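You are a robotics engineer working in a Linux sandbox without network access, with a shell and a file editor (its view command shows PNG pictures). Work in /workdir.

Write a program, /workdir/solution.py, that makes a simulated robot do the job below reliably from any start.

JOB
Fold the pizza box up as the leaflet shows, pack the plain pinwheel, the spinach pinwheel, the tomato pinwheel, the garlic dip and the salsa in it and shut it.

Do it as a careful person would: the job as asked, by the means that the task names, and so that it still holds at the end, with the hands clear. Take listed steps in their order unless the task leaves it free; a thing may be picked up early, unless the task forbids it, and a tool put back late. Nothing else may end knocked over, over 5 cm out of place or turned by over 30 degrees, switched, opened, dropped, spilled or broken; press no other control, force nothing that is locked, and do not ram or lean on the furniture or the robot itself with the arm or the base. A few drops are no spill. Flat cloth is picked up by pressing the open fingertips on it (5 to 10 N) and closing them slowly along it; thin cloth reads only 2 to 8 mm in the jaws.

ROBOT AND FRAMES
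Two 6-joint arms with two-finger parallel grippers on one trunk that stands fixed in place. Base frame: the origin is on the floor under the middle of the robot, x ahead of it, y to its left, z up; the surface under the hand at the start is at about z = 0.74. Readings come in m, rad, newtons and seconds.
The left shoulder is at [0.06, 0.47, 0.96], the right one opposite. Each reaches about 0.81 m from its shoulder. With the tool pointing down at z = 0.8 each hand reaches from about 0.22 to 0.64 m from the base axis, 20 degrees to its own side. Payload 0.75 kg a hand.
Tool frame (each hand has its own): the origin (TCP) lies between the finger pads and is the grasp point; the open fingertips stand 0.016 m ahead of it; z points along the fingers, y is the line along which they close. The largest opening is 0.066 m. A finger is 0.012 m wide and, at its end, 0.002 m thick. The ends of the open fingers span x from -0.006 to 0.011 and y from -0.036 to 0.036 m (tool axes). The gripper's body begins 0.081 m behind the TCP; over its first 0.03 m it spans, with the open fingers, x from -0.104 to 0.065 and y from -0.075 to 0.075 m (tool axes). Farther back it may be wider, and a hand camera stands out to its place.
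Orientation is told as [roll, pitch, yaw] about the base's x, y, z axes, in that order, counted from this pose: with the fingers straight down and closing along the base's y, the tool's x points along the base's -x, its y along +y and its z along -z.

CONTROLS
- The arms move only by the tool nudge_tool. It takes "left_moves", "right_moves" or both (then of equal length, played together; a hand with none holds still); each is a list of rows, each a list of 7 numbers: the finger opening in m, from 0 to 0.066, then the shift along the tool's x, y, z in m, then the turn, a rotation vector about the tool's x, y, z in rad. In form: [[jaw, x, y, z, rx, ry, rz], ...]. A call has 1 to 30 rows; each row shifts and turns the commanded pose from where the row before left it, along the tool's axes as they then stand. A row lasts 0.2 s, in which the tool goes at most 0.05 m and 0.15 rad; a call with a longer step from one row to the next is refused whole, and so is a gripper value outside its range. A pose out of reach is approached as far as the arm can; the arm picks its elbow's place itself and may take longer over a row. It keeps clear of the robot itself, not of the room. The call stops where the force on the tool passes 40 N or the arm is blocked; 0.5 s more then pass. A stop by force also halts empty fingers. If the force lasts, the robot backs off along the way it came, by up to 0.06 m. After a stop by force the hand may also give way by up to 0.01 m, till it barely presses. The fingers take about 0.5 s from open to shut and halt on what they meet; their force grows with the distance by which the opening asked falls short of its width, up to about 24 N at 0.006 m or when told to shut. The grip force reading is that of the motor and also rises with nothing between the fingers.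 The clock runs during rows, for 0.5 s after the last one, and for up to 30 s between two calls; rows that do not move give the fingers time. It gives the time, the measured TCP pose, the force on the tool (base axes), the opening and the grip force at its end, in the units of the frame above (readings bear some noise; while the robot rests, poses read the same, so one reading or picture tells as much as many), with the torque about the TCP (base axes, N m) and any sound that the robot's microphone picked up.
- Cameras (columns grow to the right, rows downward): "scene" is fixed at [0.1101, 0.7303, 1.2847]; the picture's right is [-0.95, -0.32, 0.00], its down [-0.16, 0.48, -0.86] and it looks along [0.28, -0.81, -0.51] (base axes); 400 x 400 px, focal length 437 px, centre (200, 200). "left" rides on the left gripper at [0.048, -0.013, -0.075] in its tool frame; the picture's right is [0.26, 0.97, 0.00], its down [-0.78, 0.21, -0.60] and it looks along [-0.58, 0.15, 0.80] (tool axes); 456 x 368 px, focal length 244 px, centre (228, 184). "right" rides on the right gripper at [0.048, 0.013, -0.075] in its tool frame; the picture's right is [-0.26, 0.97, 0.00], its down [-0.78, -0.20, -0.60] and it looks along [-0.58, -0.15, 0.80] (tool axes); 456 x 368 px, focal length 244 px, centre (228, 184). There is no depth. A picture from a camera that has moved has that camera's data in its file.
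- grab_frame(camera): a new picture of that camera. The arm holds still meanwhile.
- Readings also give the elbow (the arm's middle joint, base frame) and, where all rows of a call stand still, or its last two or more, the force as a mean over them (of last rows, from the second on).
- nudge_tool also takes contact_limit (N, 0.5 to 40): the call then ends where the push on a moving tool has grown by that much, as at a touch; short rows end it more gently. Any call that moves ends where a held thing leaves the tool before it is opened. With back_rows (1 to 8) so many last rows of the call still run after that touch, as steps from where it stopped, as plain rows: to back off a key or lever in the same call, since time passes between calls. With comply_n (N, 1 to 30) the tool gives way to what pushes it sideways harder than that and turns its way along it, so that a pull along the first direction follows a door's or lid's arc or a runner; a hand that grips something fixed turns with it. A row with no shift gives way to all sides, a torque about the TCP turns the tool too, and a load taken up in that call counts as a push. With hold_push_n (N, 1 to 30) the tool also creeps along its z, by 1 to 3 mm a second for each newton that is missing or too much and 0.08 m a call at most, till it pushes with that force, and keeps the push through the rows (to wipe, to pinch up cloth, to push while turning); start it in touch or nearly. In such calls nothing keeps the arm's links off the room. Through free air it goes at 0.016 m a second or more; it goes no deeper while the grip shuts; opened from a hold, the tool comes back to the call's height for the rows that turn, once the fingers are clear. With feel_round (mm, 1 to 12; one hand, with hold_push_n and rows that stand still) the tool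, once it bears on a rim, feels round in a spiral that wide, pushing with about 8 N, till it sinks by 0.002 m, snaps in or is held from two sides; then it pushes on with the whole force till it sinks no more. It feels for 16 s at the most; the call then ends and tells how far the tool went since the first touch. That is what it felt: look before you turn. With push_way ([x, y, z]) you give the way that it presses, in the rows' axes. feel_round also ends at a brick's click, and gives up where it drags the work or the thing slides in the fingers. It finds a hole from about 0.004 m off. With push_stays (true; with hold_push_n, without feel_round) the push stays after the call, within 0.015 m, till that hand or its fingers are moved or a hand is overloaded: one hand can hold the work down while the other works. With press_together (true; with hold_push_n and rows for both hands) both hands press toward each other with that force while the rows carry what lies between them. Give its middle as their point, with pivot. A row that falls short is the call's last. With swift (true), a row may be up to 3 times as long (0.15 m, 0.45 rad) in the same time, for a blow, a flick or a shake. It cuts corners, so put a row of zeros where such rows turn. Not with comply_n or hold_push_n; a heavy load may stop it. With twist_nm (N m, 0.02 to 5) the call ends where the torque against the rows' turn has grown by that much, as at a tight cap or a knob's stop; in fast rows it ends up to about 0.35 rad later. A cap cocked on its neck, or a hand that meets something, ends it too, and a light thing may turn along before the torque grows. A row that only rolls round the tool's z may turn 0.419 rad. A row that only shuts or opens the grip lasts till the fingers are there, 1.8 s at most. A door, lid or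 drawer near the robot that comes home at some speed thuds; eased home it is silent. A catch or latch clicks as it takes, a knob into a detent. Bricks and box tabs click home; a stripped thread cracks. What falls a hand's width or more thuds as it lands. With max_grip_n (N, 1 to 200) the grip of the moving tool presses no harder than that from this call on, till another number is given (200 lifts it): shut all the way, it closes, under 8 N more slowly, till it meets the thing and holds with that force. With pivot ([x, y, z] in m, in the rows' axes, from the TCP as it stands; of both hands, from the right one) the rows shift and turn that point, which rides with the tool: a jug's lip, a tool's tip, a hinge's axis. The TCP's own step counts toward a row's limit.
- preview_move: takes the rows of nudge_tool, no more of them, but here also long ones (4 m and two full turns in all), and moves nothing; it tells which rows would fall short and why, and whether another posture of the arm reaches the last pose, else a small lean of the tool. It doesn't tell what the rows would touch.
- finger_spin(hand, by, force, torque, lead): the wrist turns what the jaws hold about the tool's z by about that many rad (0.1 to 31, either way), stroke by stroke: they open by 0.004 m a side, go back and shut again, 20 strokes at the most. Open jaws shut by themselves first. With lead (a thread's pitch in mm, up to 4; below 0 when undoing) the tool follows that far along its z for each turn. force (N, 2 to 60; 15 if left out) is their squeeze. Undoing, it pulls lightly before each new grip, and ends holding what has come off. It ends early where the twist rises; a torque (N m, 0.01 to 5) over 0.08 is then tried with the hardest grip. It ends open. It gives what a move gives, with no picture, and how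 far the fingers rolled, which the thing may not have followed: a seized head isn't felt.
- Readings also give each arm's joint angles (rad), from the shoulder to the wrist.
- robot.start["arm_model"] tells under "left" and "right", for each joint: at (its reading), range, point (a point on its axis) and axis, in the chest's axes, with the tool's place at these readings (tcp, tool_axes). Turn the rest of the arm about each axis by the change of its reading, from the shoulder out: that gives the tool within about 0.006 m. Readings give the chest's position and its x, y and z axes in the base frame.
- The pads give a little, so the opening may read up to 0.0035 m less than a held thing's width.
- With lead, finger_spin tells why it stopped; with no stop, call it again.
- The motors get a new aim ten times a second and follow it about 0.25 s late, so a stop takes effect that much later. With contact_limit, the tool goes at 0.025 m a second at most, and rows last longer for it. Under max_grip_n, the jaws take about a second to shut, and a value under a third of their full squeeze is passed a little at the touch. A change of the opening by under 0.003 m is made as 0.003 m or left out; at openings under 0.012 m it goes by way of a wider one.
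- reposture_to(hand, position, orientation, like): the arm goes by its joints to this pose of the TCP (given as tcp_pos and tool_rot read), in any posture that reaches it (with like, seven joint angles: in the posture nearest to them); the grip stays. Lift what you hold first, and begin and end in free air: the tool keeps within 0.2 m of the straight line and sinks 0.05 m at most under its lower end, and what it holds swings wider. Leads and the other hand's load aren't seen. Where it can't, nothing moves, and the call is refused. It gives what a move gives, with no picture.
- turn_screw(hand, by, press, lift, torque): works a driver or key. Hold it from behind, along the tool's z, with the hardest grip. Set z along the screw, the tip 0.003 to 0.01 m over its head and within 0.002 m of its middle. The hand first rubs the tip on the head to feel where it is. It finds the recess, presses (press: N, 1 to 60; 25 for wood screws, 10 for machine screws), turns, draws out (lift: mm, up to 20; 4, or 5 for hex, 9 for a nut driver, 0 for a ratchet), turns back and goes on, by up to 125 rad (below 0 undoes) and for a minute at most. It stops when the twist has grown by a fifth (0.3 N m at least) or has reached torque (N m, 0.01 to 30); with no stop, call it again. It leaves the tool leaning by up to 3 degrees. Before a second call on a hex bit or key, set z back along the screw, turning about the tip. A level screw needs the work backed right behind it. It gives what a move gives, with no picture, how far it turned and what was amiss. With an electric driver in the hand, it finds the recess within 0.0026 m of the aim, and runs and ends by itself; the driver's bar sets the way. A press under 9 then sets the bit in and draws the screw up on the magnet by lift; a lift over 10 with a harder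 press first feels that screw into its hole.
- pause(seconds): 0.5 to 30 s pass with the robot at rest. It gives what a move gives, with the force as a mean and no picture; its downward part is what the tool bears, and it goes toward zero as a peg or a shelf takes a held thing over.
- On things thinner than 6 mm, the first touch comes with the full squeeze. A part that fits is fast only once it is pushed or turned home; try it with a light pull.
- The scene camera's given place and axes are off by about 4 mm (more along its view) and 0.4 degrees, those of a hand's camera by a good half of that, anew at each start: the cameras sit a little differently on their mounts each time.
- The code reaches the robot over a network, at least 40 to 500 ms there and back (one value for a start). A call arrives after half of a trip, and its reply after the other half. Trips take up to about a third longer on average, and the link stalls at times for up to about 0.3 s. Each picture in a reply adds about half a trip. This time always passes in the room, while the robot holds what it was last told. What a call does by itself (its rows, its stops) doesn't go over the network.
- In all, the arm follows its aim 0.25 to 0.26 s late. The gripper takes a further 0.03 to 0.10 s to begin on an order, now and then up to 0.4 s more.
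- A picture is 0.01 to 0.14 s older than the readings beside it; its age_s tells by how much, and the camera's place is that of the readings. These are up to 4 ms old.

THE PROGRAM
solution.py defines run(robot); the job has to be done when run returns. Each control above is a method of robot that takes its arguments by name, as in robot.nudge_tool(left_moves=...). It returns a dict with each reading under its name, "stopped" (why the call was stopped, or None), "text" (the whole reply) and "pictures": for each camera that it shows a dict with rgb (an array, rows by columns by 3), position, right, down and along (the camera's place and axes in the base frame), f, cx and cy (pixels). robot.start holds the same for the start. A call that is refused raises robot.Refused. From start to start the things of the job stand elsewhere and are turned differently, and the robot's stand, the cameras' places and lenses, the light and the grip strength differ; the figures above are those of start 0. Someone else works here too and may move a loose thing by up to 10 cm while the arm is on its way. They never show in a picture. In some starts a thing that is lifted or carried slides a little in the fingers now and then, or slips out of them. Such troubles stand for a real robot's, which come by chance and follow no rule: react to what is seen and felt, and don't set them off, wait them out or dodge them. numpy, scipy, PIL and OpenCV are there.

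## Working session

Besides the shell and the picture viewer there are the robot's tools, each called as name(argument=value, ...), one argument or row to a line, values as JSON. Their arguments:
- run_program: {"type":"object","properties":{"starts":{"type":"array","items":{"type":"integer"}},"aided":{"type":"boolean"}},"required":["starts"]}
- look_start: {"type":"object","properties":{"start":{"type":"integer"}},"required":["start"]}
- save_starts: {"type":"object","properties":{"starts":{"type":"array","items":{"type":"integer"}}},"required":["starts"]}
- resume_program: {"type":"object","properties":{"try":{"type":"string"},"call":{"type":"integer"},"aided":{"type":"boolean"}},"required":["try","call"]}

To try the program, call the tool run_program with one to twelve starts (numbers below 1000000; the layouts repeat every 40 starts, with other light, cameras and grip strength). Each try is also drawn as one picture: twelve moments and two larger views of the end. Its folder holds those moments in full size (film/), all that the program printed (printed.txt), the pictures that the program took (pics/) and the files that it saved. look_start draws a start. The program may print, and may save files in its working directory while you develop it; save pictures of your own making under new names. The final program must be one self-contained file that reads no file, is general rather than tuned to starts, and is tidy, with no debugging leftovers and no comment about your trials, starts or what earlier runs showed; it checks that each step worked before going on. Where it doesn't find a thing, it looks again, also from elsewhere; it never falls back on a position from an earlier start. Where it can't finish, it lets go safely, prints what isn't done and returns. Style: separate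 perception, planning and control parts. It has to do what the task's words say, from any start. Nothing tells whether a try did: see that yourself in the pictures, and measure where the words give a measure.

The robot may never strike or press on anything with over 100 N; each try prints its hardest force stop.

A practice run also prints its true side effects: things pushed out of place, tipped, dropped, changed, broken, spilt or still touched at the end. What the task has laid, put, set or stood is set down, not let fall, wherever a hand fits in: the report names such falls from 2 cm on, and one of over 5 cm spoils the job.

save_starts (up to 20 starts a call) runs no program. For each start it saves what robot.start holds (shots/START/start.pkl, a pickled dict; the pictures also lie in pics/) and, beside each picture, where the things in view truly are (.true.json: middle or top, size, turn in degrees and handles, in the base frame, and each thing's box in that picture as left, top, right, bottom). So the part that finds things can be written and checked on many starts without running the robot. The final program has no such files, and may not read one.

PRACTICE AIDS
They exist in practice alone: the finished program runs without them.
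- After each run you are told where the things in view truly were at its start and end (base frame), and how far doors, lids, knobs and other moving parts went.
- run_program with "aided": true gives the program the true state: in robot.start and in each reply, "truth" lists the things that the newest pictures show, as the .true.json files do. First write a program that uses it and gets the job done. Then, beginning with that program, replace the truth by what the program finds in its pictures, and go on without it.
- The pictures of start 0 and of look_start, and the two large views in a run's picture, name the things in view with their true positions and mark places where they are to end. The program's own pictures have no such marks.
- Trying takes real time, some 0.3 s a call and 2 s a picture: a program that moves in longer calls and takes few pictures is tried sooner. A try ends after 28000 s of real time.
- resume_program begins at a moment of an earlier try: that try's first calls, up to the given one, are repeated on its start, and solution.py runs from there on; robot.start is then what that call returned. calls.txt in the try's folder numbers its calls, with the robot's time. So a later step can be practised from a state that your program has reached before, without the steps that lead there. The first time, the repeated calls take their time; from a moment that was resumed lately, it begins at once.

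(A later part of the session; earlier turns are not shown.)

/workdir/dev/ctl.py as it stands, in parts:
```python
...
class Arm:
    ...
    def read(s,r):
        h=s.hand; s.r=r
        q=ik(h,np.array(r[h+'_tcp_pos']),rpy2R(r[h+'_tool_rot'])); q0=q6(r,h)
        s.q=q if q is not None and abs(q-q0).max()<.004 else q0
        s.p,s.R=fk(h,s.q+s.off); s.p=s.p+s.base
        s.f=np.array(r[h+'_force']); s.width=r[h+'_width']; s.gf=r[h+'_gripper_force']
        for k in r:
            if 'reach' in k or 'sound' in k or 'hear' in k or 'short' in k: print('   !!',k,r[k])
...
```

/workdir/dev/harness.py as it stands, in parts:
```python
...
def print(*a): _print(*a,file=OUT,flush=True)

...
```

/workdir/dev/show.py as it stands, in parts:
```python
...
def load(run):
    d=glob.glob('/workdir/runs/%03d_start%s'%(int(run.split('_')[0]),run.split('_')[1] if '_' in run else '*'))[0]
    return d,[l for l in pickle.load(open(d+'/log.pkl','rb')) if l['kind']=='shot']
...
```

```bash
cd /workdir; for s in 17 81 95; do echo "=== $s"; awk '/DONE g/{f=1} f' runs/069_start$s/out.txt | cut -c1-230 | head -40; done
```

```text
=== 17
633 DONE g t=1753 [379 -98 0.0d] BW=39 L=9 FL=83 FBE=86 FWi=84 NBE=85 NWi=80 pl[37 -29 13] sp[-39 -37 13] to[-4 4 13] ga[35 45 13] sa[-41 48 13]
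634 == lid_push[True, -30, 0] flap_tuck[0, 36] spare 14 t=1755 [379 -98 0.0d] BW=39 L=9 FL=83 FBE=86 FWi=84 NBE=85 NWi=80
   STOP 641 stopped in row 8 (right hand): the force on the tool passed its limit at 40 N (the readings are from after the stop); th
shut the lid: the right hand was stopped; trying again
647 == lid_push[True, -30, 0] flap_tuck[0, 36] spare 13 t=1788 [382 -74 -7.6d] BW=82 L=30 FL=83 FBE=86 FWi=84 NBE=89 NWi=79
shut the lid: the right hand finds no free way; trying again
shut the lid: the right hand finds no free way; trying again
shut the lid: the right hand finds no free way; trying again
shut the lid: the right hand finds no free way; trying again
shut the lid: the right hand finds no free way; trying again
shut the lid: the right hand finds no free way; trying again
shut the lid: the right hand finds no free way; trying again
shut the lid: the right hand finds no free way; trying again
shut the lid: the right hand finds no free way; trying again
TROUBLE Trouble('could not shut the lid')
=== 81
628 DONE g t=1574 [376 -109 1.2d] BW=39 L=8 FL=82 FBE=86 FWi=83 NBE=85 NWi=83 pl[39 -33 13] sp[-41 -36 13] to[-5 4 13] ga[37 44 13] sa[-41 46 13]
629 == lid_push[True, 0, 0] flap_tuck[0, 36] spare 14 t=1576 [376 -109 1.2d] BW=39 L=8 FL=82 FBE=86 FWi=83 NBE=85 NWi=83
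   STOP 636 stopped in row 8 (right hand): the force on the tool passed its limit at 40 N (the readings are from after the stop); th
shut the lid: the right hand was stopped; trying again
shut the lid: the right hand finds no free way; trying again
shut the lid: the right hand finds no free way; trying again
shut the lid: the right hand finds no free way; trying again
shut the lid: the right hand finds no free way; trying again
shut the lid: the right hand finds no free way; trying again
shut the lid: the right hand finds no free way; trying again
shut the lid: the right hand finds no free way; trying again
shut the lid: the right hand finds no free way; trying again
shut the lid: the right hand finds no free way; trying again
TROUBLE Trouble('could not shut the lid')
=== 95
647 DONE g t=1546 [369 -99 0.9d] BW=38 L=7 FL=83 FBE=87 FWi=83 NBE=85 NWi=80 pl[39 -32 13] sp[-43 -40 13] to[-6 5 13] ga[36 42 13] sa[-43 46 13]
648 == lid_push[True, 0, 0] flap_tuck[0, 36] spare 14 t=1547 [369 -99 0.9d] BW=38 L=7 FL=83 FBE=87 FWi=83 NBE=85 NWi=80
   STOP 656 stopped in row 8 (right hand): the force on the tool passed its limit at 40 N (the readings are from after the stop); th
shut the lid: the right hand was stopped; trying again
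664   #156 r diff m28 s19.2 z4 err 6 -68 1.6d WT=90-4~1 IW=89+5~1 BW=54+18~8 L=53+12~8 FL=114-24~3 FWi=84+4~2 NBE=87-9~4 NWi=78+10~2
665   #157 r diff* m711 s2.1 z2 err 5 -18 0.3d WT=90-4~1 IW=89+5~1 BW=54+23~8 L=53+11~8 FL=114-24~3 FWi=84+4~2 NBE=87-7~4 NWi=78+10~2
667   #158 r diff* m239 s4.0 z1 err -1 -14 0.6d WT=90-4~1 IW=89+5~1 BW=54+19~8 L=31+44~8 FL=87+3~3 FWi=84+4~2 NBE=88-10~4 NWi=78+10~2
671   #160 r diff m277 s4.4 z0 err -4 -2 0.4d WT=90-4~1 IW=89+5~1 BW=40+61~1 L=23+55~1 FL=87+3~8 FWi=84+6~7 NBE=85-8~5 NWi=78+10~7
672   #161 r diff* m116 s3.5 z3 err -32 -42 -41.6d WT=90-4~1 IW=89+5~1 BW=40+59~1 L=23+53~1 FL=87+3~8 FBE=87-4~2 FWi=84+5~7 NBE=85-8~5 NWi=78+10~7
674   #162 r diff* m168 s5.6 z3 err -8 -89 28.0d WT=90-4~1 IW=89+5~1 BW=40+59~1 L=23+47~1 FL=87-4~8 FWi=84+5~7 NBE=85-10~5 NWi=78+10~7
676   #163 r diff* m234 s2.7 z0 err -6 -70 0.5d WT=90-4~1 IW=89+5~1 BW=40+60~1 L=23+55~1 FL=87+3~8 FBE=87-3~2 FWi=84+6~7 NBE=85-8~5 NWi=78+10~7
680 == hold_down[(0, 45, 49), 10, -90, 66.0]  spare 14 t=1620 [382 -44 -4.7d] BW=40 L=23 FL=87 FBE=87 FWi=84 NBE=85 NWi=78
690   #167 r diff m494 s2.2 z0 err -1 1 0.2d WT=90-4~1 IW=89+5~1 BW=40+61~3 L=23+55~4 FL=87+4~8 FBE=87-3~2 FWi=84+6~7 NBE=85-6~2 NWi=78+10~7
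691   #168 r diff* m463 s2.0 z0 err -1 1 0.3d WT=90-4~1 IW=89+5~1 BW=40+61~3 L=23+55~4 FL=87+4~8 FBE=87-3~2 FWi=84+6~7 NBE=85-6~2 NWi=78+10~7
693   #169 r diff* m546 s1.7 z2 err -0 0 0.2d WT=90-4~1 IW=89+5~1 BW=40+52~3 L=23+62~4 FL=87+4~8 FWi=84+8~7 NBE=85-7~2 NWi=78+10~7
695   #170 r diff* m173 s6.1 z5 err -4 -96 31.0d WT=90-4~1 IW=89+5~1 BW=40+55~3 L=23+50~4 FL=87+4~8 FWi=84+6~7 NBE=85-6~2 NWi=78-5~7
697   #171 r diff* m234 s2.7 z0 err -6 -74 0.5d WT=90-4~1 IW=89+5~1 BW=40+59~3 L=23+57~4 FL=87+4~8 FWi=84+8~7 NBE=85-7~2 NWi=78+10~7
701   #173 r diff m523 s2.2 z3 err -0 -0 0.3d WT=90-4~1 IW=89+5~1 BW=40+54~1 L=23+62~1 FL=87+4~8 FBE=87-3~2 FWi=84+6~7 NBE=85-6~2
702   #174 r diff* m651 s2.0 z2 err -1 -1 0.4d WT=90-4~1 IW=89+5~1 BW=40+55~1 L=23+58~1 FL=87+4~8 FWi=84+6~7 NBE=85-7~2
704   #175 r diff* m129 s3.5 z3 err 11 -119 33.7d WT=90-4~1 IW=89+5~1 BW=40+56~1 L=23+50~1 FL=87+4~8 FWi=84+7~7 NBE=85-7~2 NWi=78+10~7
706   #176 r diff* m207 s3.3 z2 err -7 -95 15.9d WT=90-4~1 IW=89+5~1 BW=40+59~1 L=23+49~1 FL=87+4~8 FWi=84+6~7 NBE=85-7~2 NWi=78+10~7
708   #177 r diff* m303 s4.7 z1 err -7 -90 2.6d WT=90-4~1 IW=89+5~1 BW=40+59~1 L=23+54~1 FL=87+4~8 FWi=84+6~7 NBE=85-7~2 NWi=78+3~7
710   #178 r diff* m191 s4.3 z1 err -17 -112 -3.8d WT=90-4~1 IW=89+5~1 BW=40+60~1 L=23+52~1 FL=87+4~8 FWi=84+7~7 NBE=85-7~2 NWi=78+10~7
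714   #180 r diff m318 s4.4 z0 err -2 -1 0.6d WT=90-4~1 IW=89+5~1 BW=40+56~1 L=23+58~1 FL=87+4~10 FBE=87-3~1 FWi=84+6~10 NBE=85-3~2
715   #181 r diff* m181 s7.7 z0 err 1 -30 -4.5d WT=90-4~1 IW=89+5~1 BW=40+52~1 L=23+56~1 FL=87+4~10 FWi=84+6~10 NBE=85-3~2
717   #182 r diff* m185 s6.0 z1 err -19 -102 -5.9d WT=90-4~1 IW=89+5~1 BW=40+54~1 L=23+57~1 FL=87+4~10 FWi=84+6~10 NBE=85-3~2 NWi=78+3~1
719   #183 r diff* m215 s4.7 z1 err -19 -106 -5.5d WT=90-4~1 IW=89+5~1 BW=40+53~1 L=23+57~1 FL=87+4~10 FWi=84+7~10 NBE=85-3~2
721   #184 r diff* m701 s1.8 z2 err -10 -89 -0.6d WT=90-4~1 IW=89+5~1 BW=40+55~1 L=23+58~1 FL=87+4~10 FWi=84+7~10 NBE=85-3~2 NWi=78+8~1
723   #185 r diff* m203 s3.1 z1 err -3 -86 3.6d WT=90-4~1 IW=89+5~1 BW=40+57~1 L=23+59~1 FL=87+4~10 FWi=84+7~10 NBE=85-3~2
727   #187 r diff m156 s3.1 z0 err -3 -0 -0.0d WT=90-4~1 IW=89+5~1 BW=40+53~2 L=23+63~2 FL=87+4~13 FWi=84+8~12 NBE=85-3~7
728   #188 r diff* m121 s3.8 z4 err -21 -46 44.2d WT=90-4~1 IW=89+5~1 BW=40+49~2 L=23+60~2 FL=87+4~13 FBE=87-3~3 FWi=84+8~12 NBE=85-3~7
730   #189 r diff* m394 s1.6 z0 err 0 1 0.5d WT=90-4~1 IW=89+5~1 BW=40+52~2 L=23+63~2 FL=87+4~13 FBE=87-3~3 FWi=84+9~12 NBE=85-3~7 NWi=78-5~7
732   #190 r diff* m449 s1.7 z0 err -0 0 1.0d WT=90-4~1 IW=89+5~1 BW=40+53~2 L=23+62~2 FL=87+4~13 FBE=87-3~3 FWi=84+11~12 NBE=85-3~7
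737 DONE h t=1762 [382 -44 -4.6d] BW=40 L=23 FL=87 FBE=87 FWi=84 NBE=85 NWi=78 pl[38 -33 13] sp[-44 -42 13] to[-7 3 13] ga[35 42 13] sa[-45 45 13]
END [382 -44 -5.0d] BW=40 L=23 FL=86 FBE=87 FWi=84 NBE=85 NWi=78
```

```bash
cd /workdir && cat src/c_plan2.py src/c_plan3.py
```

```text
# ---- what a hand does to the box -----------------------------------------------------
# Each function here turns some choices and the box as it is into a Plan.

class Plan:
    """One hand's moves for one action, in named parts. `contact` is the hand's pose when it takes
    hold of `panel`, `result` is the box as it should be afterwards, and `close` are solids that
    the fingers may come within a few millimetres of."""

    def __init__(self, hand, panel, contact, result, close=(), **parts):
        self.hand, self.panel, self.contact, self.result, self.parts = hand, panel, contact, result, parts
        self.close, self.samples = close, []
        jaw = max(step.jaw or 0 for part in parts.values() for step in part)
        for part in parts.values():
            for k, step in enumerate(part):
                jaw = jaw if step.jaw is None else step.jaw
                if k % 4 == 0 or k == len(part) - 1:
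                    self.samples.append(step._replace(jaw=jaw))
        self.start = self.samples[0]

    def __getitem__(self, part):
        return self.parts[part]


def sprung_back(angle):
    """The angle that a crease keeps when it has been held at `angle` for some seconds."""
    return float(np.clip(0.64 * (angle - 11.5), 0, 85))


def edge_lift(name, flip, along, box):
    """One finger presses the card down just inside a crease while the other drags the panel's edge up."""
    crease, angle, length = box.crease(name), box.angles[name], PANELS[name].length
    inner = max(-12, length - 62.3)
    width, level = length * np.cos(np.radians(angle)) - inner, -1.8
    first = level if angle < 5 else 1

    def at(up, lean, opening, jaw=None, newtons=0):
        return Step(at_crease(crease, inner, along, up + CARD / 2, 90 + lean, flip, offset=opening / 2),
                    jaw, down(newtons, flip * 10))

    return Plan("right", name, at(0, level, OPEN).pose, box.bent({name: angle + 12}),
                near=[at(55, level, OPEN, OPEN), at(8 + length * np.sin(np.radians(angle)), level, OPEN)],
                press=[at(4, level, OPEN), at(0, level, OPEN), at(0, level, OPEN, None, 11), at(0, level, OPEN, None, 22)]
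                + ([at(0, first, width + 3, width + 3, 22)] if angle >= 5 else []),
                shut=[at(0, first, width, 0, 22)],
                work=[at(0, lean, width, None, 22 - lean / 3.5) for lean in (*steps(first, 12, 2), *steps(12, 42, 3.5))],
                leave=[at(1, 25, OPEN, OPEN), at(35, 17, OPEN)])


def squeeze_up(name, flip, along, box):
    """One finger presses the floor down while the other pushes a slanting wall upright; both then bend it further."""
    crease = box.crease(name)

    def at(up, jaw, newtons=0):
        return Step(at_crease(crease, -10, along, up + CARD / 2, 90, flip, offset=jaw / 2), jaw, down(newtons, flip * jaw / 3))

    def held(angle):
        return Step(shift(z=np.interp(angle, (90, 110), (4, 18))) @ on_panel(crease, angle, 4, along, flip))

    return Plan("right", name, at(0, OPEN).pose, box.bent({name: 57}),
                near=[at(up, OPEN) for up in (70, 14, 5, 0, 0)] + [at(0, OPEN, newtons) for newtons in (7, 14, 20)],
                shut=[at(0, jaw, 20) for jaw in steps(OPEN, 16, 5)] + [at(1, 16), held(90)._replace(jaw=0)],
                work=[held(angle) for angle in (*steps(90, 132, 4), *steps(132, 90, 7))],
                leave=[at(2, 50), at(70, OPEN)])


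Grasp = namedtuple("Grasp", "panel out along flip skew angle", defaults=(0.0, None))
SCOOP = 47
DOUBLE_WALL = 6.9


def handling(grasp, course, box, push=FREE):
    """The right hand pinches a panel, which thereby takes the grasp's angle if it has one, and
    leads the box through the shapes of a course: there, and back to where the card is slack."""
    name, extra = grasp.panel, DOUBLE_WALL * (grasp.panel == "front wall")
    grip = shift(z=extra / 2) @ on_panel(np.eye(4), 0, grasp.out, grasp.along, grasp.flip, grasp.skew)
    held = box if grasp.angle is None else box.bent({name: grasp.angle})
    there, back, result = course(held)
    contact = held.frame(name) @ grip
    if grasp.angle == SCOOP:
        length = PANELS[name].length
        near = [Step(at_crease(box.crease(name), out, grasp.along, up, 50, grasp.flip, grasp.skew, offset=-15), 30)
                for out, up in ((length + 38, 50), (length + 14, 5), (length + 9, 3), (length - 15, 2))] + [Step(contact, 12)]
        result = result.bent({name: max(box.angles[name], sprung_back(SCOOP))})
    else:
        entry = pose(contact[:3, :3], (box.frame(name) @ grip)[:3, 3])
        near = [Step(entry @ shift(z=-70), 38 + extra, box=box), Step(entry), Step(contact, 15 + extra)]
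    there = [Step(shape.frame(name) @ grip, None, push * min(1, k / 3), shape) for k, shape in enumerate(there)]
    back = [Step(shape.frame(name) @ grip, None, push * (1 - k / len(back)), shape) for k, shape in enumerate(back, 1)]
    last = (there + back)[-1].pose
    return Plan("right", name, contact, result, near=near, work=there, back=back,
                leave=[Step(last, 28 + extra), Step(last @ shift(z=-55))])


def morph(box, angles, most=5):
    """The shapes on the way from a box's own angles to some others."""
    widest = max(abs(angle - box.angles[name]) for name, angle in angles.items())
    return [box.bent({name: box.angles[name] + k * (angle - box.angles[name]) for name, angle in angles.items()})
            for k in steps(0, 1, most / max(widest, 1e-6))]


def slide(place, box):
    shapes = [box.placed(blend(box.floor, place, k)) for k in steps(0, 1, 0.1)]
    return shapes, [], shapes[-1]


def bend(tops, box):
    slack = {name: max(sprung_back(top - 4), min(box.angles[name], top + 11.5)) for name, top in tops.items()}
    return morph(box, tops), morph(box.bent(tops), slack, 8), box.bent(slack)


def tip(name, top, slack, box):
    """The box is tipped up about one of the floor's creases, whose panel stays on the table."""
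    crease = box.crease(name)

    def shape(tilt, angle):
        return box.bent({name: angle}).placed(crease @ turn(Y, tilt) @ inverse(crease) @ box.floor)

    return ([shape(tilt, max(tilt, box.angles[name])) for tilt in steps(0, top, 4)],
            [shape(tilt, max(tilt, slack)) for tilt in steps(top, 0, 5)], box.bent({name: slack}))


def hold_down(hand, spot, lean, heading, jaw, box, newtons=21):
    """Both fingertips press on a spot of the box; the hand's back leans to the side `heading` degrees from the box's u."""
    contact = box.floor @ shift(*spot) @ turn(Z, heading + 180) @ turn(Y, -lean) @ DOWN @ shift(x=-8.2 if lean else 0)
    return Plan(hand, "floor", contact, box,
                near=[Step(shift(z=75) @ contact, jaw, box=box), Step(shift(z=12) @ contact), Step(contact, box=box)]
                + [Step(contact, None, down(newtons * k)) for k in (0, 0.35, 0.7, 1)],
                leave=[Step(contact, None, down(newtons * k)) for k in (0.6, 0.3, 0)]
                + [Step(shift(z=z) @ contact) for z in (3, 7)] + [Step(shift(z=30) @ contact @ shift(z=-60))])


def drag(spot, lean, heading, place, box):
    """Both fingertips press on the card and take it along over the table."""
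    hold = hold_down("right", spot, lean, heading, OPEN, box, 16)
    work = [Step(shape.floor @ inverse(box.floor) @ hold.contact, None, down(16), shape) for shape in slide(place, box)[0]]
    return Plan("right", "floor", hold.contact, box.placed(place), near=hold["near"], work=work,
                leave=[Step(work[-1].pose), Step(shift(z=60) @ work[-1].pose)])


ROLLED = {"front wall": 89.5, "wall top": 86, "inner wall": 94}
UPRIGHT = {f"{side} {part}": 89.5 for side in SIDES for part in ("side", "front ear")}


def tab_moves(along, flip, skew, box):
    """The fingers take both walls higher up, so that friction can draw the inner one down."""
    def at(z, jaw, newtons=0):
        return Step(at_crease(box.crease("front wall"), -3, along, z, 90, flip, skew), jaw, down(newtons))

    return dict(regrip=[at(3.5, 15), at(15, 15)], draw=[at(15, 0, newtons) for newtons in (8, 12, 16, 20)],
                leave=[at(10, 30), Step(at(10, 30).pose @ shift(z=-70))])


def tab_seat(along, flip, skew, box):
    moves = tab_moves(along, flip, skew, box)
    low = moves["regrip"][0].pose
    return Plan("right", "front wall", low, box.bent({**ROLLED, **UPRIGHT}),
                near=[Step(low @ shift(z=-80), 44), Step(low @ shift(z=-15)), Step(low)], **moves)


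def roll_over(along, flip, skew, box):
    """One finger pushes the front wall up and the inner wall over, presses close to the crease till
    the ears have drawn the sides upright, and takes the inner wall down. The other finger has come to
    lie outside the front wall by then, and both squeeze the tabs along the floor into their slots."""
    crease, (wall0, top0, inner0) = box.crease("front wall"), (box.angles[name] for name in ROLLED)
    curl0 = top0 + inner0

    def place(x, z, rise, jaw, lean, push):
        return Step(at_crease(crease, x, along, z, rise, flip, lean, offset=jaw / 2), jaw, push)

    def at(wall, curl, out, newtons=0.0, away=0.0):
        bent = max(inner0 + min(13, (curl - curl0) / 2), curl - 95)
        shape = box.bent({"front wall": wall, "wall top": curl - bent, "inner wall": bent})
        inner, heading = inverse(crease) @ shape.frame("inner wall"), wall + curl
        x, _, z = apply(inner, np.array([out, 0, -CARD / 2 - away - np.interp(heading, (90, 150), (7, 2))]) * MM) / MM
        rise = np.interp(heading, (60, 140, 180, 205, 230), (48, 55, 68, 78, 90))
        behind = np.interp(heading, (120, 190, 220), (14, 9, 2.5)) + 49 * np.cos(np.radians(wall))
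        jaw = np.clip((behind - x) / np.sin(np.radians(rise)), 4, OPEN)
        level = np.interp(heading, (150, 165, 200, 225), (1, 0, 0.5, 0))
        return place(x, z, rise, jaw, skew * np.interp(heading, (60, 200), (0.3, 1)),
                     pushing(crease[:3, :3] @ inner[:3, 2] * newtons * [level, level, 1], flip * jaw / 2))

    bow = max(20, curl0 + 10)
    rising = [at(wall0 + k * (91 - wall0), curl0 + k * (bow - curl0), 37, 5 * k * k) for k in steps(0, 1, 0.1)]
    sinking = [place(-36, z, 90, 38, skew, down(newtons, flip * 19)) for z, newtons in ((14, 5), (7, 4), (3.5, 4))]
    shut = [place(2 - jaw, 3.5, 90, jaw, skew, down(2, flip * jaw / 2)) for jaw in steps(38, 9, 4)]
    return Plan("left", "inner wall", at(wall0, curl0, 37).pose, box.bent({**ROLLED, **UPRIGHT}),
                near=[at(wall0, curl0, out, 0, away) for out, away in ((80, 12), (48, 12), (37, 4))] + rising,
                work=[at(91, curl, 37, 5) for curl in steps(bow, max(bow, 62), 11)],
                press=[at(*mark) for mark in ((89, 70, 31, 7), (88, 78, 25, 9), (88, 86, 20, 11), (88, 94, 17, 13),
                                              (88, 100, 16, 15), (89, 104, 16, 15), (89, 104, 16, 15))],
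                curl=[at(*mark) for mark in ((89, 108, 22, 11), (89, 114, 28, 9), (89, 122, 33, 8), (89, 135, 37, 7))],
                sink=sinking, shut=shut, **tab_moves(along, flip, skew, box))


SHUT = {"back wall": 88.5, "lid": 92.5, "flap": 90, "far wing": 88, "near wing": 88}


def lid_push(shut, across, skew, box):
    """Both fingertips push the lid from behind: first at its far end, then near its crease, so
    that the back wall is upright before the lid bends over it. To `shut` it, they go on from there."""
    wall, lid = box.angles["back wall"], box.angles["lid"]

    def at(wall, lid, away=0.0, newtons=0.0):
        shape, slope = box.bent({"back wall": wall, "lid": lid}), wall + lid
        out = np.interp(slope, (15, 28, 40, 62, 85, 125, 165), (170, 150, 150, 110, 48, 55, 66))
        rise = np.interp(slope, (35, 62, 90, 130, 168), (8, 22, 42, 56, 62))
        x, _, z = apply(inverse(box.crease("back wall")) @ shape.frame("lid"), np.array([out, 0, -CARD / 2 - away]) * MM) / MM
        hand = at_crease(box.crease("back wall"), x, across, z, rise, 1, skew * np.cos(np.radians(rise))) @ turn(Z, -90)
        push = shape.frame("lid")[:3, 2] * newtons + box.floor[:3, 1] * min(newtons, 3) * 0.3
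        return Step(hand @ shift(x=1.3), 50, pushing(push), shape)

    upright, near = max(lid, 20), [Step(at(wall, lid, 12).pose @ shift(z=-50), 50, box=box), at(wall, lid, 12)]
    work = [at(wall + k * (91 - wall), lid + k * (upright - lid), newtons=2 * k) for k in steps(0, 1, 0.07)]
    if shut:
        return Plan("right", "lid", at(wall, lid).pose, box.bent(SHUT), near=near,
                    work=work + [at(90, angle, newtons=np.interp(angle, (30, 70), (2, 4))) for angle in steps(upright, 72, 3)],
                    enter=[at(90, 77, newtons=5), at(90, 82, newtons=7)], sink=[at(90, 86, newtons=8)],
                    home=[at(90, 90, newtons=9), at(90, 90, newtons=20)],
                    leave=[at(90, 90, newtons=newtons) for newtons in (12, 6, 3, 0, 0)]
                    + [at(90, 90, away) for away in (2, 4, 7, 11, 30)] + [Step(at(90, 90, 70).pose @ shift(z=-40))])
    rest = {"back wall": 41, "lid": max(lid, 10)}
    back = [at(91 + k * (rest["back wall"] - 91), upright + k * (rest["lid"] - upright)) for k in steps(0, 1, 0.1)]
    return Plan("right", "lid", at(wall, lid).pose, box.bent(rest), near=near, work=work, back=back,
                leave=[Step(back[-1].pose @ shift(z=-60))])


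CARRY_HEIGHT = 70


def round_disc(foot, heading, lean):
    """The left hand with its pads on either side of a disc; its fingers point `heading` degrees off the way from its shoulder."""
    above = pose(position=foot + Z * (HEIGHT / 2 + 3) * MM)
    return above @ turn(Z, heading) @ pose(leaning("left", foot, lean)[:3, :3]) @ shift(*-HELD)


def walls(box):
    return box_blocks(box, CARD / 2)[1:]


def pick_up(heading, lean, beside, foot, box):
    """The left hand takes a disc from between other things."""
    contact = round_disc(foot, heading, lean)
    above = shift(z=CARRY_HEIGHT) @ contact
    in_box = np.abs(apply(inverse(box.floor), foot)[:2]).max() < 0.1
    way_in = [above @ shift(z=-25), shift(z=35) @ contact] if in_box else [contact @ shift(z=-70), contact @ shift(z=-25)]
    return Plan("left", "floor", contact, box, beside + walls(box),
                near=[Step(way_in[0], OPEN), Step(way_in[1]), Step(contact)], leave=[Step(above)])


def set_down(spot, heading, lean, beside, box):
    """The left hand lowers the disc that it holds onto a spot of the box's floor."""
    contact = round_disc(apply(box.floor, np.array([*spot, CARD / 2]) * MM), heading, lean)
    above = shift(z=CARRY_HEIGHT) @ contact
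    return Plan("left", "floor", contact, box, beside + walls(box),
                near=[Step(above), Step(shift(z=30) @ contact), Step(contact)], leave=[Step(contact, 58), Step(above)])


def flap_tuck(across, lean, box):
    """The left fingertips keep the box from sliding away, and later push the flap in over the front wall."""
    def at(v, z, newtons=0.0):
        hand = box.floor @ shift(across, v, z) @ turn(Z, -90) @ turn(Y, -lean) @ DOWN @ shift(x=1.3)
        return Step(hand, 44, pushing(-box.floor[:3, 1] * newtons))

    return Plan("left", "floor", at(88, 61).pose, box,
                near=[at(160, 95), at(114, 42), at(105, 40)],
                work=[at(115, 42), at(115, 61), at(102, 61), at(93, 61, 1), at(85, 61, 2)],
                ease=[at(93, 61, 1)], leave=[at(118, 64), at(165, 105)])


# ---- the ways in which each action may be done, the best first -------------------------

FLIPS = (1, -1)
ALONG_WALL = (0, -35, 35, -65, 65)


def lifting(name):
    return Action([partial(edge_lift, name, flip, along) for along in ((0,) if "ear" in name else ALONG_WALL) for flip in FLIPS])


def squeezing(name):
    return Action([partial(squeeze_up, name, flip, along) for along in ALONG_WALL for flip in FLIPS])


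def pinching(grasps, course, holds=(), push=FREE):
    return Action([partial(handling, grasp, course, push=push) for grasp in grasps], holds)


def slanting_ear_grasps(side):
    s = SIDES[side]
    return [Grasp(side + " back ear", 40, 4 * s, flip, skew * s, SCOOP) for skew in (12, 3, 22) for flip in FLIPS]


def wall_grasps(name, angle=None, out=27, aside=55):
    return [Grasp(name, out, along, flip, skew, angle) for skew in (0, -18, 18) for along in (0, -aside, aside) for flip in FLIPS]


def floor_holds():
    """The left hand keeps the box in place."""
    return [partial(hold_down, "left", (u, v, CARD / 2), lean, heading, OPEN) for u, v, lean, heading in (
        (0, 10, 32, 100), (0, 20, 38, 115), (-30, 38, 32, 90), (40, 36, 37, 98), (-25, 20, 38, 112), (45, 22, 39, 112))]


def tilting(side):
    """A slanting ear serves as a handle to give its side a first bend."""
    return pinching(slanting_ear_grasps(side), partial(bend, {side + " side": 50}))


def overbending(name):
    if "wing" in name:
        return pinching(wall_grasps(name, 84, 26, 30), partial(bend, {name: 147}), floor_holds())
    return pinching(wall_grasps(name, 84, 33), partial(bend, {name: 146}))


def rolling(ear):
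    up = SIDES[ear.split()[0]] * (1 if "back" in ear else -1)
    return pinching([Grasp(ear, 36, 4 * up, flip, skew * up) for skew in (90, 78, 102) for flip in FLIPS],
                    partial(bend, {ear: 150}), floor_holds() if "back" in ear else ())


def tipping_forward():
    grasps = [Grasp(side + " side", 30, -along * SIDES[side], flip, -skew * SIDES[side])
              for side in ("near", "far") for skew in (35, 45) for along in (65, 35) for flip in FLIPS]
    holds = [partial(hold_down, "left", (0, 135, CARD / 2), lean, heading, 14) for lean in (30, 37) for heading in (100, 120)]
    return pinching(grasps, partial(tip, "front wall", 52, 26), holds)


def rolling_over():
    return Action([partial(roll_over, along, flip, skew) for skew in (15, 27) for along in (15, 40) for flip in FLIPS],
                  [partial(hold_down, "right", (u, -35, CARD / 2), lean, -90, OPEN, newtons=16) for lean in (34, 26) for u in (0, 30)])


def seating_tabs():
    return Action([partial(tab_seat, along, flip, skew) for skew in (0, -15, 15) for along in (0, -35, 35) for flip in FLIPS])


def pressing_wall_top():
    return Action([partial(hold_down, "right", (0, 98, 52), lean, heading, OPEN, newtons=25) for lean in (0, 15) for heading in (-90, 90)])


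def pressing_lid():
    return Action([partial(hold_down, "right", (0, v, 49), lean, -90, OPEN, newtons=18) for v in (45, 20) for lean in (10, 22, 32)])


def tipping_back():
    return pinching(wall_grasps("front wall"), partial(tip, "back wall", 84, 29), push=down(7))


def raising_wing(wing):
    s = SIDES[wing.split()[0]]
    return pinching([Grasp(wing, 22, -54 * s, flip, -skew * s) for skew in (65, 78, 90) for flip in FLIPS],
                    partial(bend, {wing: 118}), floor_holds())


def raising_flap():
    return pinching([Grasp("flap", 20, along, flip, skew) for skew in (0, -15, 15) for along in (0, -35, 35) for flip in FLIPS],
                    partial(bend, {"flap": 146}), floor_holds())


def pushing_lid(shut=False):
    tucks = [partial(flap_tuck, across, lean) for lean in (36, 41) for across in (0, -30)]
    return Action([partial(lid_push, shut, across, skew) for skew in (0, -20, 20) for across in (0, -30, 30)],
                  tucks if shut else floor_holds())


SPOTS = [(39, -30), (-40, -36), (-3, 7), (38, 46), (-40, 48)]
SPARE_SPOTS = [(u, v) for v in range(-56, 57, 14) for u in range(-56, 57, 14)]
PACKING_LEANS = 30, 22, 37, 14, 44


def setting_down(spot, leans=PACKING_LEANS, beside=()):
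    return Action([partial(set_down, spot, heading, lean, list(beside)) for lean in leans for heading in (-26, -13, -40, 0, 20)])


def picking_up(foot, lean, beside):
    return Action([partial(pick_up, heading, lean + more, beside, foot) for more in (0, -8, 8, -15, 15)
                   for heading in (-25, 0, 25, -50, 50, -75, 75)])


def ferrying(room, foot, others, tray, box):
    """How to take up the disc at `foot` and how to set it down on a free spot in the box, at about the same lean."""
    beside, best, takes = [disc_block(place, 0) for place in others] + rim_blocks(tray), (-3, None, None), {}
    taken = [apply(inverse(box.floor), place)[:2] / MM for place in others]

    def free(spots):
        return [spot for spot in spots if all(np.linalg.norm(spot - place) > 2 * RADIUS + 2 for place in taken)]

    for spots, enough in ((free(SPOTS), 6), (free(SPARE_SPOTS), 0)):
        for spot, lean in itertools.product(spots, PACKING_LEANS):
            if best[0] >= enough:
                break
            spare, put, _ = room.choose(setting_down(spot, [lean], beside), box, best[0])
            if put:
                takes[lean] = takes.get(lean) or room.choose(picking_up(foot, lean, beside), box)
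                best = max(best, (min(spare, takes[lean][0]), takes[lean][1], put), key=lambda way: way[0])
    if not best[1]:
        raise Trouble("there is no room for the hand")
    return partial(pick_up, *best[1].args[:-1]), best[2]


def carrying(box, place):
    grasps = wall_grasps("front wall") if box.angles["inner wall"] > 80 else []
    for side in SIDES:
        if box.angles[side + " side"] > 55:
            grasps += wall_grasps(side + " side", max(84, box.angles[side + " side"]))
        elif box.angles[side + " back ear"] > 12:
            grasps += slanting_ear_grasps(side)
    return pinching(grasps, partial(slide, place))


def dragging(box, place):
    return Action([partial(drag, (u, v, CARD / 2), lean, heading, place)
                   for v in (-90, -170, 0) for u in (0, 50, -50) for lean, heading in ((0, -90), (20, -120))])
```

```bash
cd /workdir && cat dev/moves.py; cat /tmp/mv.py; python3 dev/moves.py 69_81 628 645; sed -n '628,645p' runs/069_start81/calls.txt | cut -c1-260
```

```text
# moves.py run n0 n1 : moves and looks between two calls
import sys,glob,pickle,numpy as np
np.set_printoptions(precision=0,suppress=True,linewidth=170)
run=sys.argv[1]; d=glob.glob('/workdir/runs/%03d_start%s'%(int(run.split('_')[0]),run.split('_')[1] if '_' in run else '*'))[0]
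k=-1
for l in pickle.load(open(d+'/log.pkl','rb')):
    k+=l['kind']=='shot'
    if int(sys.argv[2])<=l.get('n',-1)<=int(sys.argv[3]):
        if l['kind']=='shot': print(l['n'],'#%d'%k,l['tag'])
        else: print(l['n'],l['hand'][0],'rows',l['rows'],'err',l['err'],'f',np.array(l['f']),'q',np.degrees(l['q']))
import sys,pickle,numpy as np
np.set_printoptions(precision=0,suppress=True,linewidth=170)
for l in pickle.load(open('/workdir/runs/'+sys.argv[1]+'/log.pkl','rb')):
    if int(sys.argv[2])<=l.get('n',-1)<=int(sys.argv[3]) and l['kind']=='move':
        print(l['n'],l['hand'][0],l['rows'],'e',l['err'],'push',l['push'][0],'f',np.array(l['f']))
630 l rows 18 err [-0.  2. -3.] f [ 0. -1.  3.] q [ 44.  29. 100.  45.  36. -82.]
631 #143 l fits m623 s0.0 z2 err 4 -2 -0.6d WT=93-7~1 IW=86+8~1 FL=82-3~1 FWi=83-5~0 NBE=85-9~3 NWi=83-3~0
632 l rows 6 err [-2.  0. -2.] f [-6.  8.  3.] q [ 49.  41.  89.  47.  32. -80.]
633 r rows 23 err [-2. -5. -2.] f [ 0. -1.  3.] q [ -23.   31.  119.   60.   90. -152.]
634 #144 r fits m298 s0.0 z3 err 4 -1 -0.2d WT=93-7~1 IW=86+8~1 FWi=83-5~0 NBE=85-9~3 NWi=83-3~0
636 r rows 38 err [0. 0. 0.] f [3. 1. 3.] q [ 32.  21. 112.  42.  39. -91.]
637 r rows 1 err [ 1. -1.  0.] f [-2. -1.  2.] q [ 31.  21. 112.  42.  39. -91.]
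638 r rows 3 err [-4. -1. -3.] f [ 7.  3. -3.] q [ 28.  13. 114.  38.  44. -89.]
639 l rows 6 err [-2. -2. -2.] f [ 6. -6. -4.] q [ 44.  27. 100.  44.  37. -81.]
641 r rows 8 err [ 3. -1.  1.] f [ 6.  4. -1.] q [ 40.  10. 126.  41.  17. -88.]
642 #145 r fits m186 s0.4 z2 err -12 -3 0.0d WT=93-7~1 IW=86+8~1 BW=90-17~8 L=38+18~8 FL=82+8~3 FBE=90-4~3 FWi=82+6~2 NBE=90-14~3 NWi=82+6~2
628 1574.3 s grab_frame
629 1575.5 s pause
630 1580.0 s nudge_tool
631 1580.0 s grab_frame
632 1582.0 s nudge_tool
633 1587.3 s nudge_tool
634 1587.4 s grab_frame
635 1594.2 s nudge_tool
636 1596.5 s nudge_tool
637 1597.7 s nudge_tool
638 1598.9 s nudge_tool
639 1600.8 s nudge_tool
640 1602.0 s reposture_to
641 1604.2 s nudge_tool
642 1604.3 s grab_frame
```

```bash
cd /workdir && for s in 87 57; do echo "=== $s"; grep -n "DONE\|trying again\|TROUBLE\|STOP\|^END" runs/069_start$s/out.txt | cut -c1-200 | head -50; done
```

```text
=== 87
4:47 DONE s t=116 [391 -166 8.7d]  
20:202 DONE a t=569 [407 -193 -2.6d] FS=84 FFE=-7 FBE=-3 NS=84 NBE=-3 
24:243 DONE b t=704 [359 -229 -7.2d] FS=83 FFE=82 FBE=-3 NS=82 NFE=80 NBE=-3 
28:   STOP 302 stopped in row 1 (left hand): the held thing left the tool; the commanded pose is now the measured one
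29:   STOP 303 stopped in row 1 (left hand): the held thing left the tool; the commanded pose is now the measured one
30:   STOP 306 stopped in row 1 (left hand): the held thing left the tool; the commanded pose is now the measured one
31:   STOP 313 stopped in row 1 (left hand): the held thing left the tool; the commanded pose is now the measured one
37:338 DONE c t=909 [362 -173 -5.3d] FW=90 WT=80 IW=99 FS=89 FFE=90 FBE=-3 NS=89 NFE=90 NBE=-3 
43:399 DONE d t=1098 [370 -108 1.0d] FBE=85 NBE=85 
52:fold the flap up: the fingers missed the card; trying again
55:fold the flap up: the fingers missed the card; trying again
58:fold the flap up: the fingers missed the card; trying again
61:569 DONE e t=1627 [374 -102 -1.3d] BW=25 FL=84 FBE=86 FWi=84 NBE=84 NWi=84 
65:592 DONE f t=1703 [375 -103 -1.2d] BW=40 L=10 FL=84 FBE=87 FWi=84 NBE=86 NWi=84 
80:678 DONE g t=1877 [373 -102 -0.6d] BW=40 L=10 FL=84 FBE=87 FWi=84 NBE=86 NWi=84 pl[39 -38 13] sp[-41 -41 13] to[-7 4 13] ga[37 44 13] sa[-42 46 13]
82:   STOP 686 stopped in row 7 (right hand): the force on the tool passed its limit at 40 N (the readings are from after the stop); th
83:shut the lid: the right hand was stopped; trying again
95:shut the lid: the box is not to be seen; trying again
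104:shut the lid: the box is not to be seen; trying again
133:shut the lid: the box is not to be seen; trying again
142:shut the lid: the box is not to be seen; trying again
156:shut the lid: the box is not to be seen; trying again
169:shut the lid: the box is not to be seen; trying again
178:shut the lid: the box is not to be seen; trying again
179:TROUBLE Trouble('could not shut the lid')
=== 57
6:51 DONE s t=104 [364 -60 -23.4d]  
11:   STOP 87 stopped in row 11 (right hand): the held thing left the tool; the commanded pose is now the measured one
14:   STOP 113 stopped in row 10 (right hand): the held thing left the tool; the commanded pose is now the measured one
22:   STOP 187 stopped in row 6 (right hand): the force on the tool passed its limit at 40 N (the readings are from after the stop); th
23:fold the near side up: the right hand was stopped; trying again
25:   STOP 196 stopped in row 11 (right hand): the force on the tool passed its limit at 41 N (the readings are from after the stop); t
26:fold the near side up: the right hand was stopped; trying again
28:   STOP 205 stopped in row 10 (right hand): the force on the tool passed its limit at 44 N (the readings are from after the stop); t
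29:fold the near side up: the right hand was stopped; trying again
32:232 DONE a t=554 [442 -216 -4.5d] FS=83 FBE=-2 NS=85 NBE=-3 
36:266 DONE b t=660 [361 -229 -6.8d] FS=82 FFE=82 FBE=-2 NS=83 NFE=80 NBE=-3 
40:   STOP 325 stopped in row 1 (left hand): the held thing left the tool; the commanded pose is now the measured one
41:   STOP 328 stopped in row 1 (left hand): the held thing left the tool; the commanded pose is now the measured one
42:   STOP 335 stopped in row 1 (left hand): the held thing left the tool; the commanded pose is now the measured one
46:353 DONE c t=842 [400 -133 0.0d] FW=90 WT=80 IW=99 FS=89 FFE=90 FBE=-2 NS=89 NFE=90 NBE=-3 
49:403 DONE d t=994 [403 -135 5.0d] FBE=85 NBE=77 
54:fold the far wing up: the box is not where it was; trying again
62:fold the flap up: the box is not where it was; trying again
68:fold the flap up: the box is not where it was; trying again
71:fold the flap up: the fingers missed the card; trying again
74:563 DONE e t=1531 [381 -133 1.0d] BW=11 FL=83 FBE=85 FWi=85 NBE=77 NWi=82 
77:fold the back wall up: the box is not where it was; trying again
80:fold the back wall up: the fingers missed the card; trying again
83:fold the back wall up: the box is not where it was; trying again
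86:fold the back wall up: the fingers missed the card; trying again
92:fold the back wall up: the box is not where it was; trying again
95:fold the back wall up: the fingers missed the card; trying again
98:fold the back wall up: the box is not where it was; trying again
99:TROUBLE Trouble('could not fold the back wall up')
```

```bash
cd /workdir && cat > dev/shutlog.py <<'E'
import sys,pickle,glob,re,numpy as np
np.set_printoptions(precision=0,suppress=True,linewidth=170)
for d in sorted(glob.glob('/workdir/runs/%s_start*'%sys.argv[1])):
    t=open(d+'/out.txt').read(); m=re.search(r'^(\d+) == lid_push\[True.*$',t,re.M)
    if not m: continue
    n=int(m[1]); print(d[-11:],m[0][:150])
    for l in pickle.load(open(d+'/log.pkl','rb')):
        if n+3<l.get('n',-1)<=n+int(sys.argv[2]) and l['kind']=='move' and (l['hand']=='right' and l['rows']>25):
            print('   ',l['n'],l['hand'][0],l['rows'],'e',l['err'],'push',l['push'][0],'f',np.array(l['f']),'q',np.degrees(l['q']))
E
python3 dev/shutlog.py 069 9; python3 dev/shutlog.py 068 9 2>&1 | tail -24
```

```text
069_start17 634 == lid_push[True, -30, 0] flap_tuck[0, 36] spare 14 t=1755 [379 -98 0.0d] BW=39 L=9 FL=83 FBE=86 FWi=84 NBE=85 NWi=80
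    641 r 38 e [0. 0. 0.] push [0. 0. 0.] f [ 2. -1.  2.] q [ 37.  18. 117.  43.  33. -88.]
069_start80 618 == lid_push[True, 0, 0] flap_tuck[0, 36] spare 14 t=1477 [380 -108 5.1d] BW=39 L=9 FL=83 FBE=86 FWi=84 NBE=85 NWi=84
    625 r 38 e [-3.  2. -2.] push [-0.  2. -4.] f [-7. -7.  3.] q [ 34.  26. 108.  39.  42. -89.]
069_start81 629 == lid_push[True, 0, 0] flap_tuck[0, 36] spare 14 t=1576 [376 -109 1.2d] BW=39 L=8 FL=82 FBE=86 FWi=83 NBE=85 NWi=83
    636 r 38 e [0. 0. 0.] push [0. 0. 0.] f [3. 1. 3.] q [ 32.  21. 112.  42.  39. -91.]
069_start82 611 == lid_push[True, 0, 0] flap_tuck[0, 36] spare 14 t=1520 [368 -105 1.6d] BW=38 L=10 FL=82 FBE=85 FWi=84 NBE=85 NWi=85
    618 r 38 e [-3.  3. -2.] push [-0.  2. -4.] f [-5. -6.  2.] q [ 36.  22. 114.  43.  34. -85.]
069_start85 590 == lid_push[True, 0, 0] flap_tuck[0, 36] spare 14 t=1379 [371 -103 4.7d] BW=39 L=9 FL=83 FBE=86 FWi=84 NBE=85 NWi=83
    598 r 38 e [-3.  2. -1.] push [-0.  2. -4.] f [-4. -7.  3.] q [ 36.  24. 110.  39.  39. -89.]
069_start87 679 == lid_push[True, 0, 0] flap_tuck[0, 36] spare 14 t=1879 [373 -102 -0.6d] BW=40 L=10 FL=84 FBE=87 FWi=84 NBE=86 NWi=84
    686 r 38 e [0. 0. 0.] push [0. 0. 0.] f [4. 1. 1.] q [ 31.  20. 113.  47.  37. -91.]
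069_start89 717 == lid_push[True, 0, 0] flap_tuck[0, 36] spare 14 t=1831 [372 -100 0.5d] BW=39 L=9 FL=83 FBE=85 FWi=83 NBE=86 NWi=83
    724 r 38 e [-3. -2. -4.] push [-0.  2. -4.] f [-7. -9.  5.] q [ 35.  24. 112.  42.  36. -92.]
069_start93 642 == lid_push[True, 0, 0] flap_tuck[0, 36] spare 14 t=1654 [375 -121 -0.3d] BW=38 L=5 FL=83 FBE=86 FWi=83 NBE=85 NWi=85
    649 r 38 e [-3.  0. -3.] push [-0.  2. -4.] f [-7. -7.  4.] q [ 33.  22. 115.  44.  36. -93.]
069_start95 648 == lid_push[True, 0, 0] flap_tuck[0, 36] spare 14 t=1547 [369 -99 0.9d] BW=38 L=7 FL=83 FBE=87 FWi=83 NBE=85 NWi=80
    656 r 38 e [0. 0. 0.] push [0. 0. 0.] f [5. 1. 3.] q [ 32.  20. 112.  47.  39. -92.]
069_start96 584 == lid_push[True, 0, 0] flap_tuck[0, 36] spare 14 t=1468 [372 -98 1.6d] BW=38 L=8 FL=83 FBE=86 FWi=85 NBE=85 NWi=83
    591 r 38 e [-1. -1. -3.] push [-0.  2. -4.] f [-5. -6.  4.] q [ 34.  23. 111.  45.  36. -90.]
069_start98 574 == lid_push[True, 0, 0] flap_tuck[-30, 36] spare 14 t=1578 [375 -122 -0.5d] BW=38 L=7 FL=83 FBE=87 FWi=84 NBE=85 NWi=85
    581 r 38 e [-3. -1. -2.] push [ 0.  2. -4.] f [-4. -6.  3.] q [ 32.  21. 116.  46.  34. -93.]
068_start11 599 == lid_push[True, 0, 0] flap_tuck[0, 36] spare 14 t=1629 [372 -116 0.1d] BW=39 L=8 FL=83 FBE=87 FWi=84 NBE=86 NWi=84
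    606 r 38 e [-4. -2. -4.] push [ 0.  2. -4.] f [-4. -7.  3.] q [ 35.  22. 114.  42.  35. -89.]
068_start12 571 == lid_push[True, 0, 0] flap_tuck[0, 36] spare 14 t=1363 [376 -104 -0.3d] BW=39 L=11 FL=82 FBE=86 FWi=85 NBE=85 NWi=84
    578 r 38 e [-4.  4. -1.] push [ 0.  2. -4.] f [-5. -7.  4.] q [ 37.  22. 113.  40.  32. -85.]
068_start14 589 == lid_push[True, 0, 0] flap_tuck[-30, 36] spare 14 t=1646 [332 -63 5.0d] BW=39 L=9 FL=83 FBE=88 FWi=84 NBE=85 NWi=83
    596 r 38 e [-6. -1. -4.] push [-0.  2. -4.] f [-5. -7.  4.] q [ 43.  23. 113.  45.  34. -87.]
068_start43 864 == lid_push[True, 0, 0] flap_tuck[0, 36] spare 14 t=2010 [373 -99 0.6d] BW=39 L=9 FL=82 FBE=87 FWi=84 NBE=86 NWi=84
    871 r 38 e [-2.  1. -2.] push [-0.  2. -4.] f [-6. -8.  3.] q [ 34.  24. 110.  46.  39. -86.]
068_start44 577 == lid_push[True, 0, 0] flap_tuck[0, 36] spare 14 t=1508 [379 -105 -0.2d] BW=39 L=10 FL=83 FBE=87 FWi=84 NBE=85 NWi=85
    584 r 38 e [-3.  2. -3.] push [ 0.  2. -4.] f [-3. -6.  4.] q [ 34.  23. 112.  46.  35. -88.]
068_start46 559 == lid_push[True, 0, 0] flap_tuck[0, 36] spare 14 t=1389 [387 -109 4.5d] BW=39 L=10 FL=83 FBE=85 FWi=84 NBE=85 NWi=85
    566 r 38 e [-1.  1. -3.] push [-0.  2. -4.] f [-5. -6.  4.] q [ 33.  25. 109.  44.  38. -93.]
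068_start48 605 == lid_push[True, 0, 0] flap_tuck[0, 36] spare 14 t=1446 [374 -106 0.8d] BW=40 L=10 FL=82 FBE=87 FWi=84 NBE=86 NWi=84
    612 r 38 e [-4.  2. -2.] push [-0.  2. -4.] f [-4. -6.  3.] q [ 36.  23. 113.  43.  34. -88.]
068_start50 626 == lid_push[True, 0, 0] flap_tuck[0, 36] spare 14 t=1472 [379 -113 1.1d] BW=39 L=10 FL=82 FBE=86 FWi=84 NBE=85 NWi=83
    633 r 38 e [-0.  2. -4.] push [-0.  2. -4.] f [ -6. -10.   8.] q [ 34.  25. 110.  43.  38. -92.]
068_start53 550 == lid_push[True, 0, 0] flap_tuck[0, 36] spare 14 t=1445 [374 -132 1.0d] BW=39 L=7 FL=84 FBE=86 FWi=84 NBE=85 NWi=84
    557 r 38 e [-2.  0. -1.] push [-0.  2. -4.] f [-6. -6.  4.] q [ 31.  22. 115.  43.  38. -96.]
068_start58 590 == lid_push[True, 0, 0] flap_tuck[0, 36] spare 14 t=1579 [379 -123 -0.3d] BW=38 L=8 FL=81 FBE=87 FWi=85 NBE=85 NWi=84
    597 r 38 e [-4.  1. -3.] push [ 0.  2. -4.] f [-6. -7.  3.] q [ 33.  22. 115.  45.  35. -92.]
068_start59 587 == lid_push[True, 0, 0] flap_tuck[0, 36] spare 14 t=1430 [377 -107 4.0d] BW=39 L=8 FL=83 FBE=87 FWi=84 NBE=86 NWi=85
    594 r 38 e [-2. -1. -3.] push [-0.  2. -4.] f [-6. -6.  2.] q [ 32.  24. 111.  48.  39. -96.]
```

```bash
cd /workdir && diff <(cat tmp/src_v9/*.py) <(cat src/*.py)
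```

```text
889a890
> MOST_EFFORT = 15000                      # postures to try in one search for a place
999c1000
<         self.tracker, self.arms, self.random = tracker, arms, np.random.default_rng(0)
---
>         self.tracker, self.arms, self.random, self.effort = tracker, arms, np.random.default_rng(0), 0
1033a1035
>             self.effort += 1
1079c1081
<         best = TOO_TIGHT, None
---
>         best, self.effort = (TOO_TIGHT, None), 0
1081c1083
<             if best[0] >= max(ENOUGH + 1 - distance(offset) / 40, AMPLE - distance(offset) / 4):
---
>             if self.effort > MOST_EFFORT or best[0] >= max(ENOUGH + 1 - distance(offset) / 40, AMPLE - distance(offset) / 4):
1227c1229
<                 near=[at(70, OPEN), at(12, OPEN), at(0, OPEN), at(0, OPEN, 10), at(0, OPEN, 20)],
---
>                 near=[at(up, OPEN) for up in (70, 14, 5, 0, 0)] + [at(0, OPEN, newtons) for newtons in (7, 14, 20)],
1249c1251
<                 for out, up in ((length + 38, 50), (length + 9, 8), (length - 15, 4))] + [Step(contact, 12)]
---
>                 for out, up in ((length + 38, 50), (length + 14, 5), (length + 9, 3), (length - 15, 2))] + [Step(contact, 12)]
1293,1294c1295,1296
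<                 near=[Step(shift(z=75) @ contact, jaw, box=box), Step(shift(z=12) @ contact), Step(contact, box=box),
<                       Step(contact, None, down(newtons / 2)), Step(contact, None, down(newtons))],
---
>                 near=[Step(shift(z=75) @ contact, jaw, box=box), Step(shift(z=12) @ contact), Step(contact, box=box)]
>                 + [Step(contact, None, down(newtons * k)) for k in (0, 0.35, 0.7, 1)],
1504c1506
<     return Action([partial(hold_down, "right", (0, 98, 52), lean, heading, OPEN, newtons=22) for lean in (0, 15) for heading in (-90, 90)])
---
>     return Action([partial(hold_down, "right", (0, 98, 52), lean, heading, OPEN, newtons=25) for lean in (0, 15) for heading in (-90, 90)])
2085,2086c2087,2092
<         arm.grip()
<         if arm.width > 11:
---
>         for newtons in (5, 9, 12):
>             arm.grip()
>             if arm.width < 11:
>                 break
>             arm.move(push=down(newtons))
>         else:
2088c2094
<         for force in (8, 11, 6):
---
>         for force in (8, 11, 11):
2188c2194
<         if min(spares) > ENOUGH:
---
>         if min(spares) > ENOUGH and self.room.room_for(self.box) > 0:
2189a2196
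>         spares.append(ENOUGH if self.room.room_for(self.box) > 0 else 0)
2268c2275,2276
<             return self.seat_tabs()
---
>             self.press(pressing_wall_top(), 1)
>             return None if self.clicks else self.seat_tabs()
```

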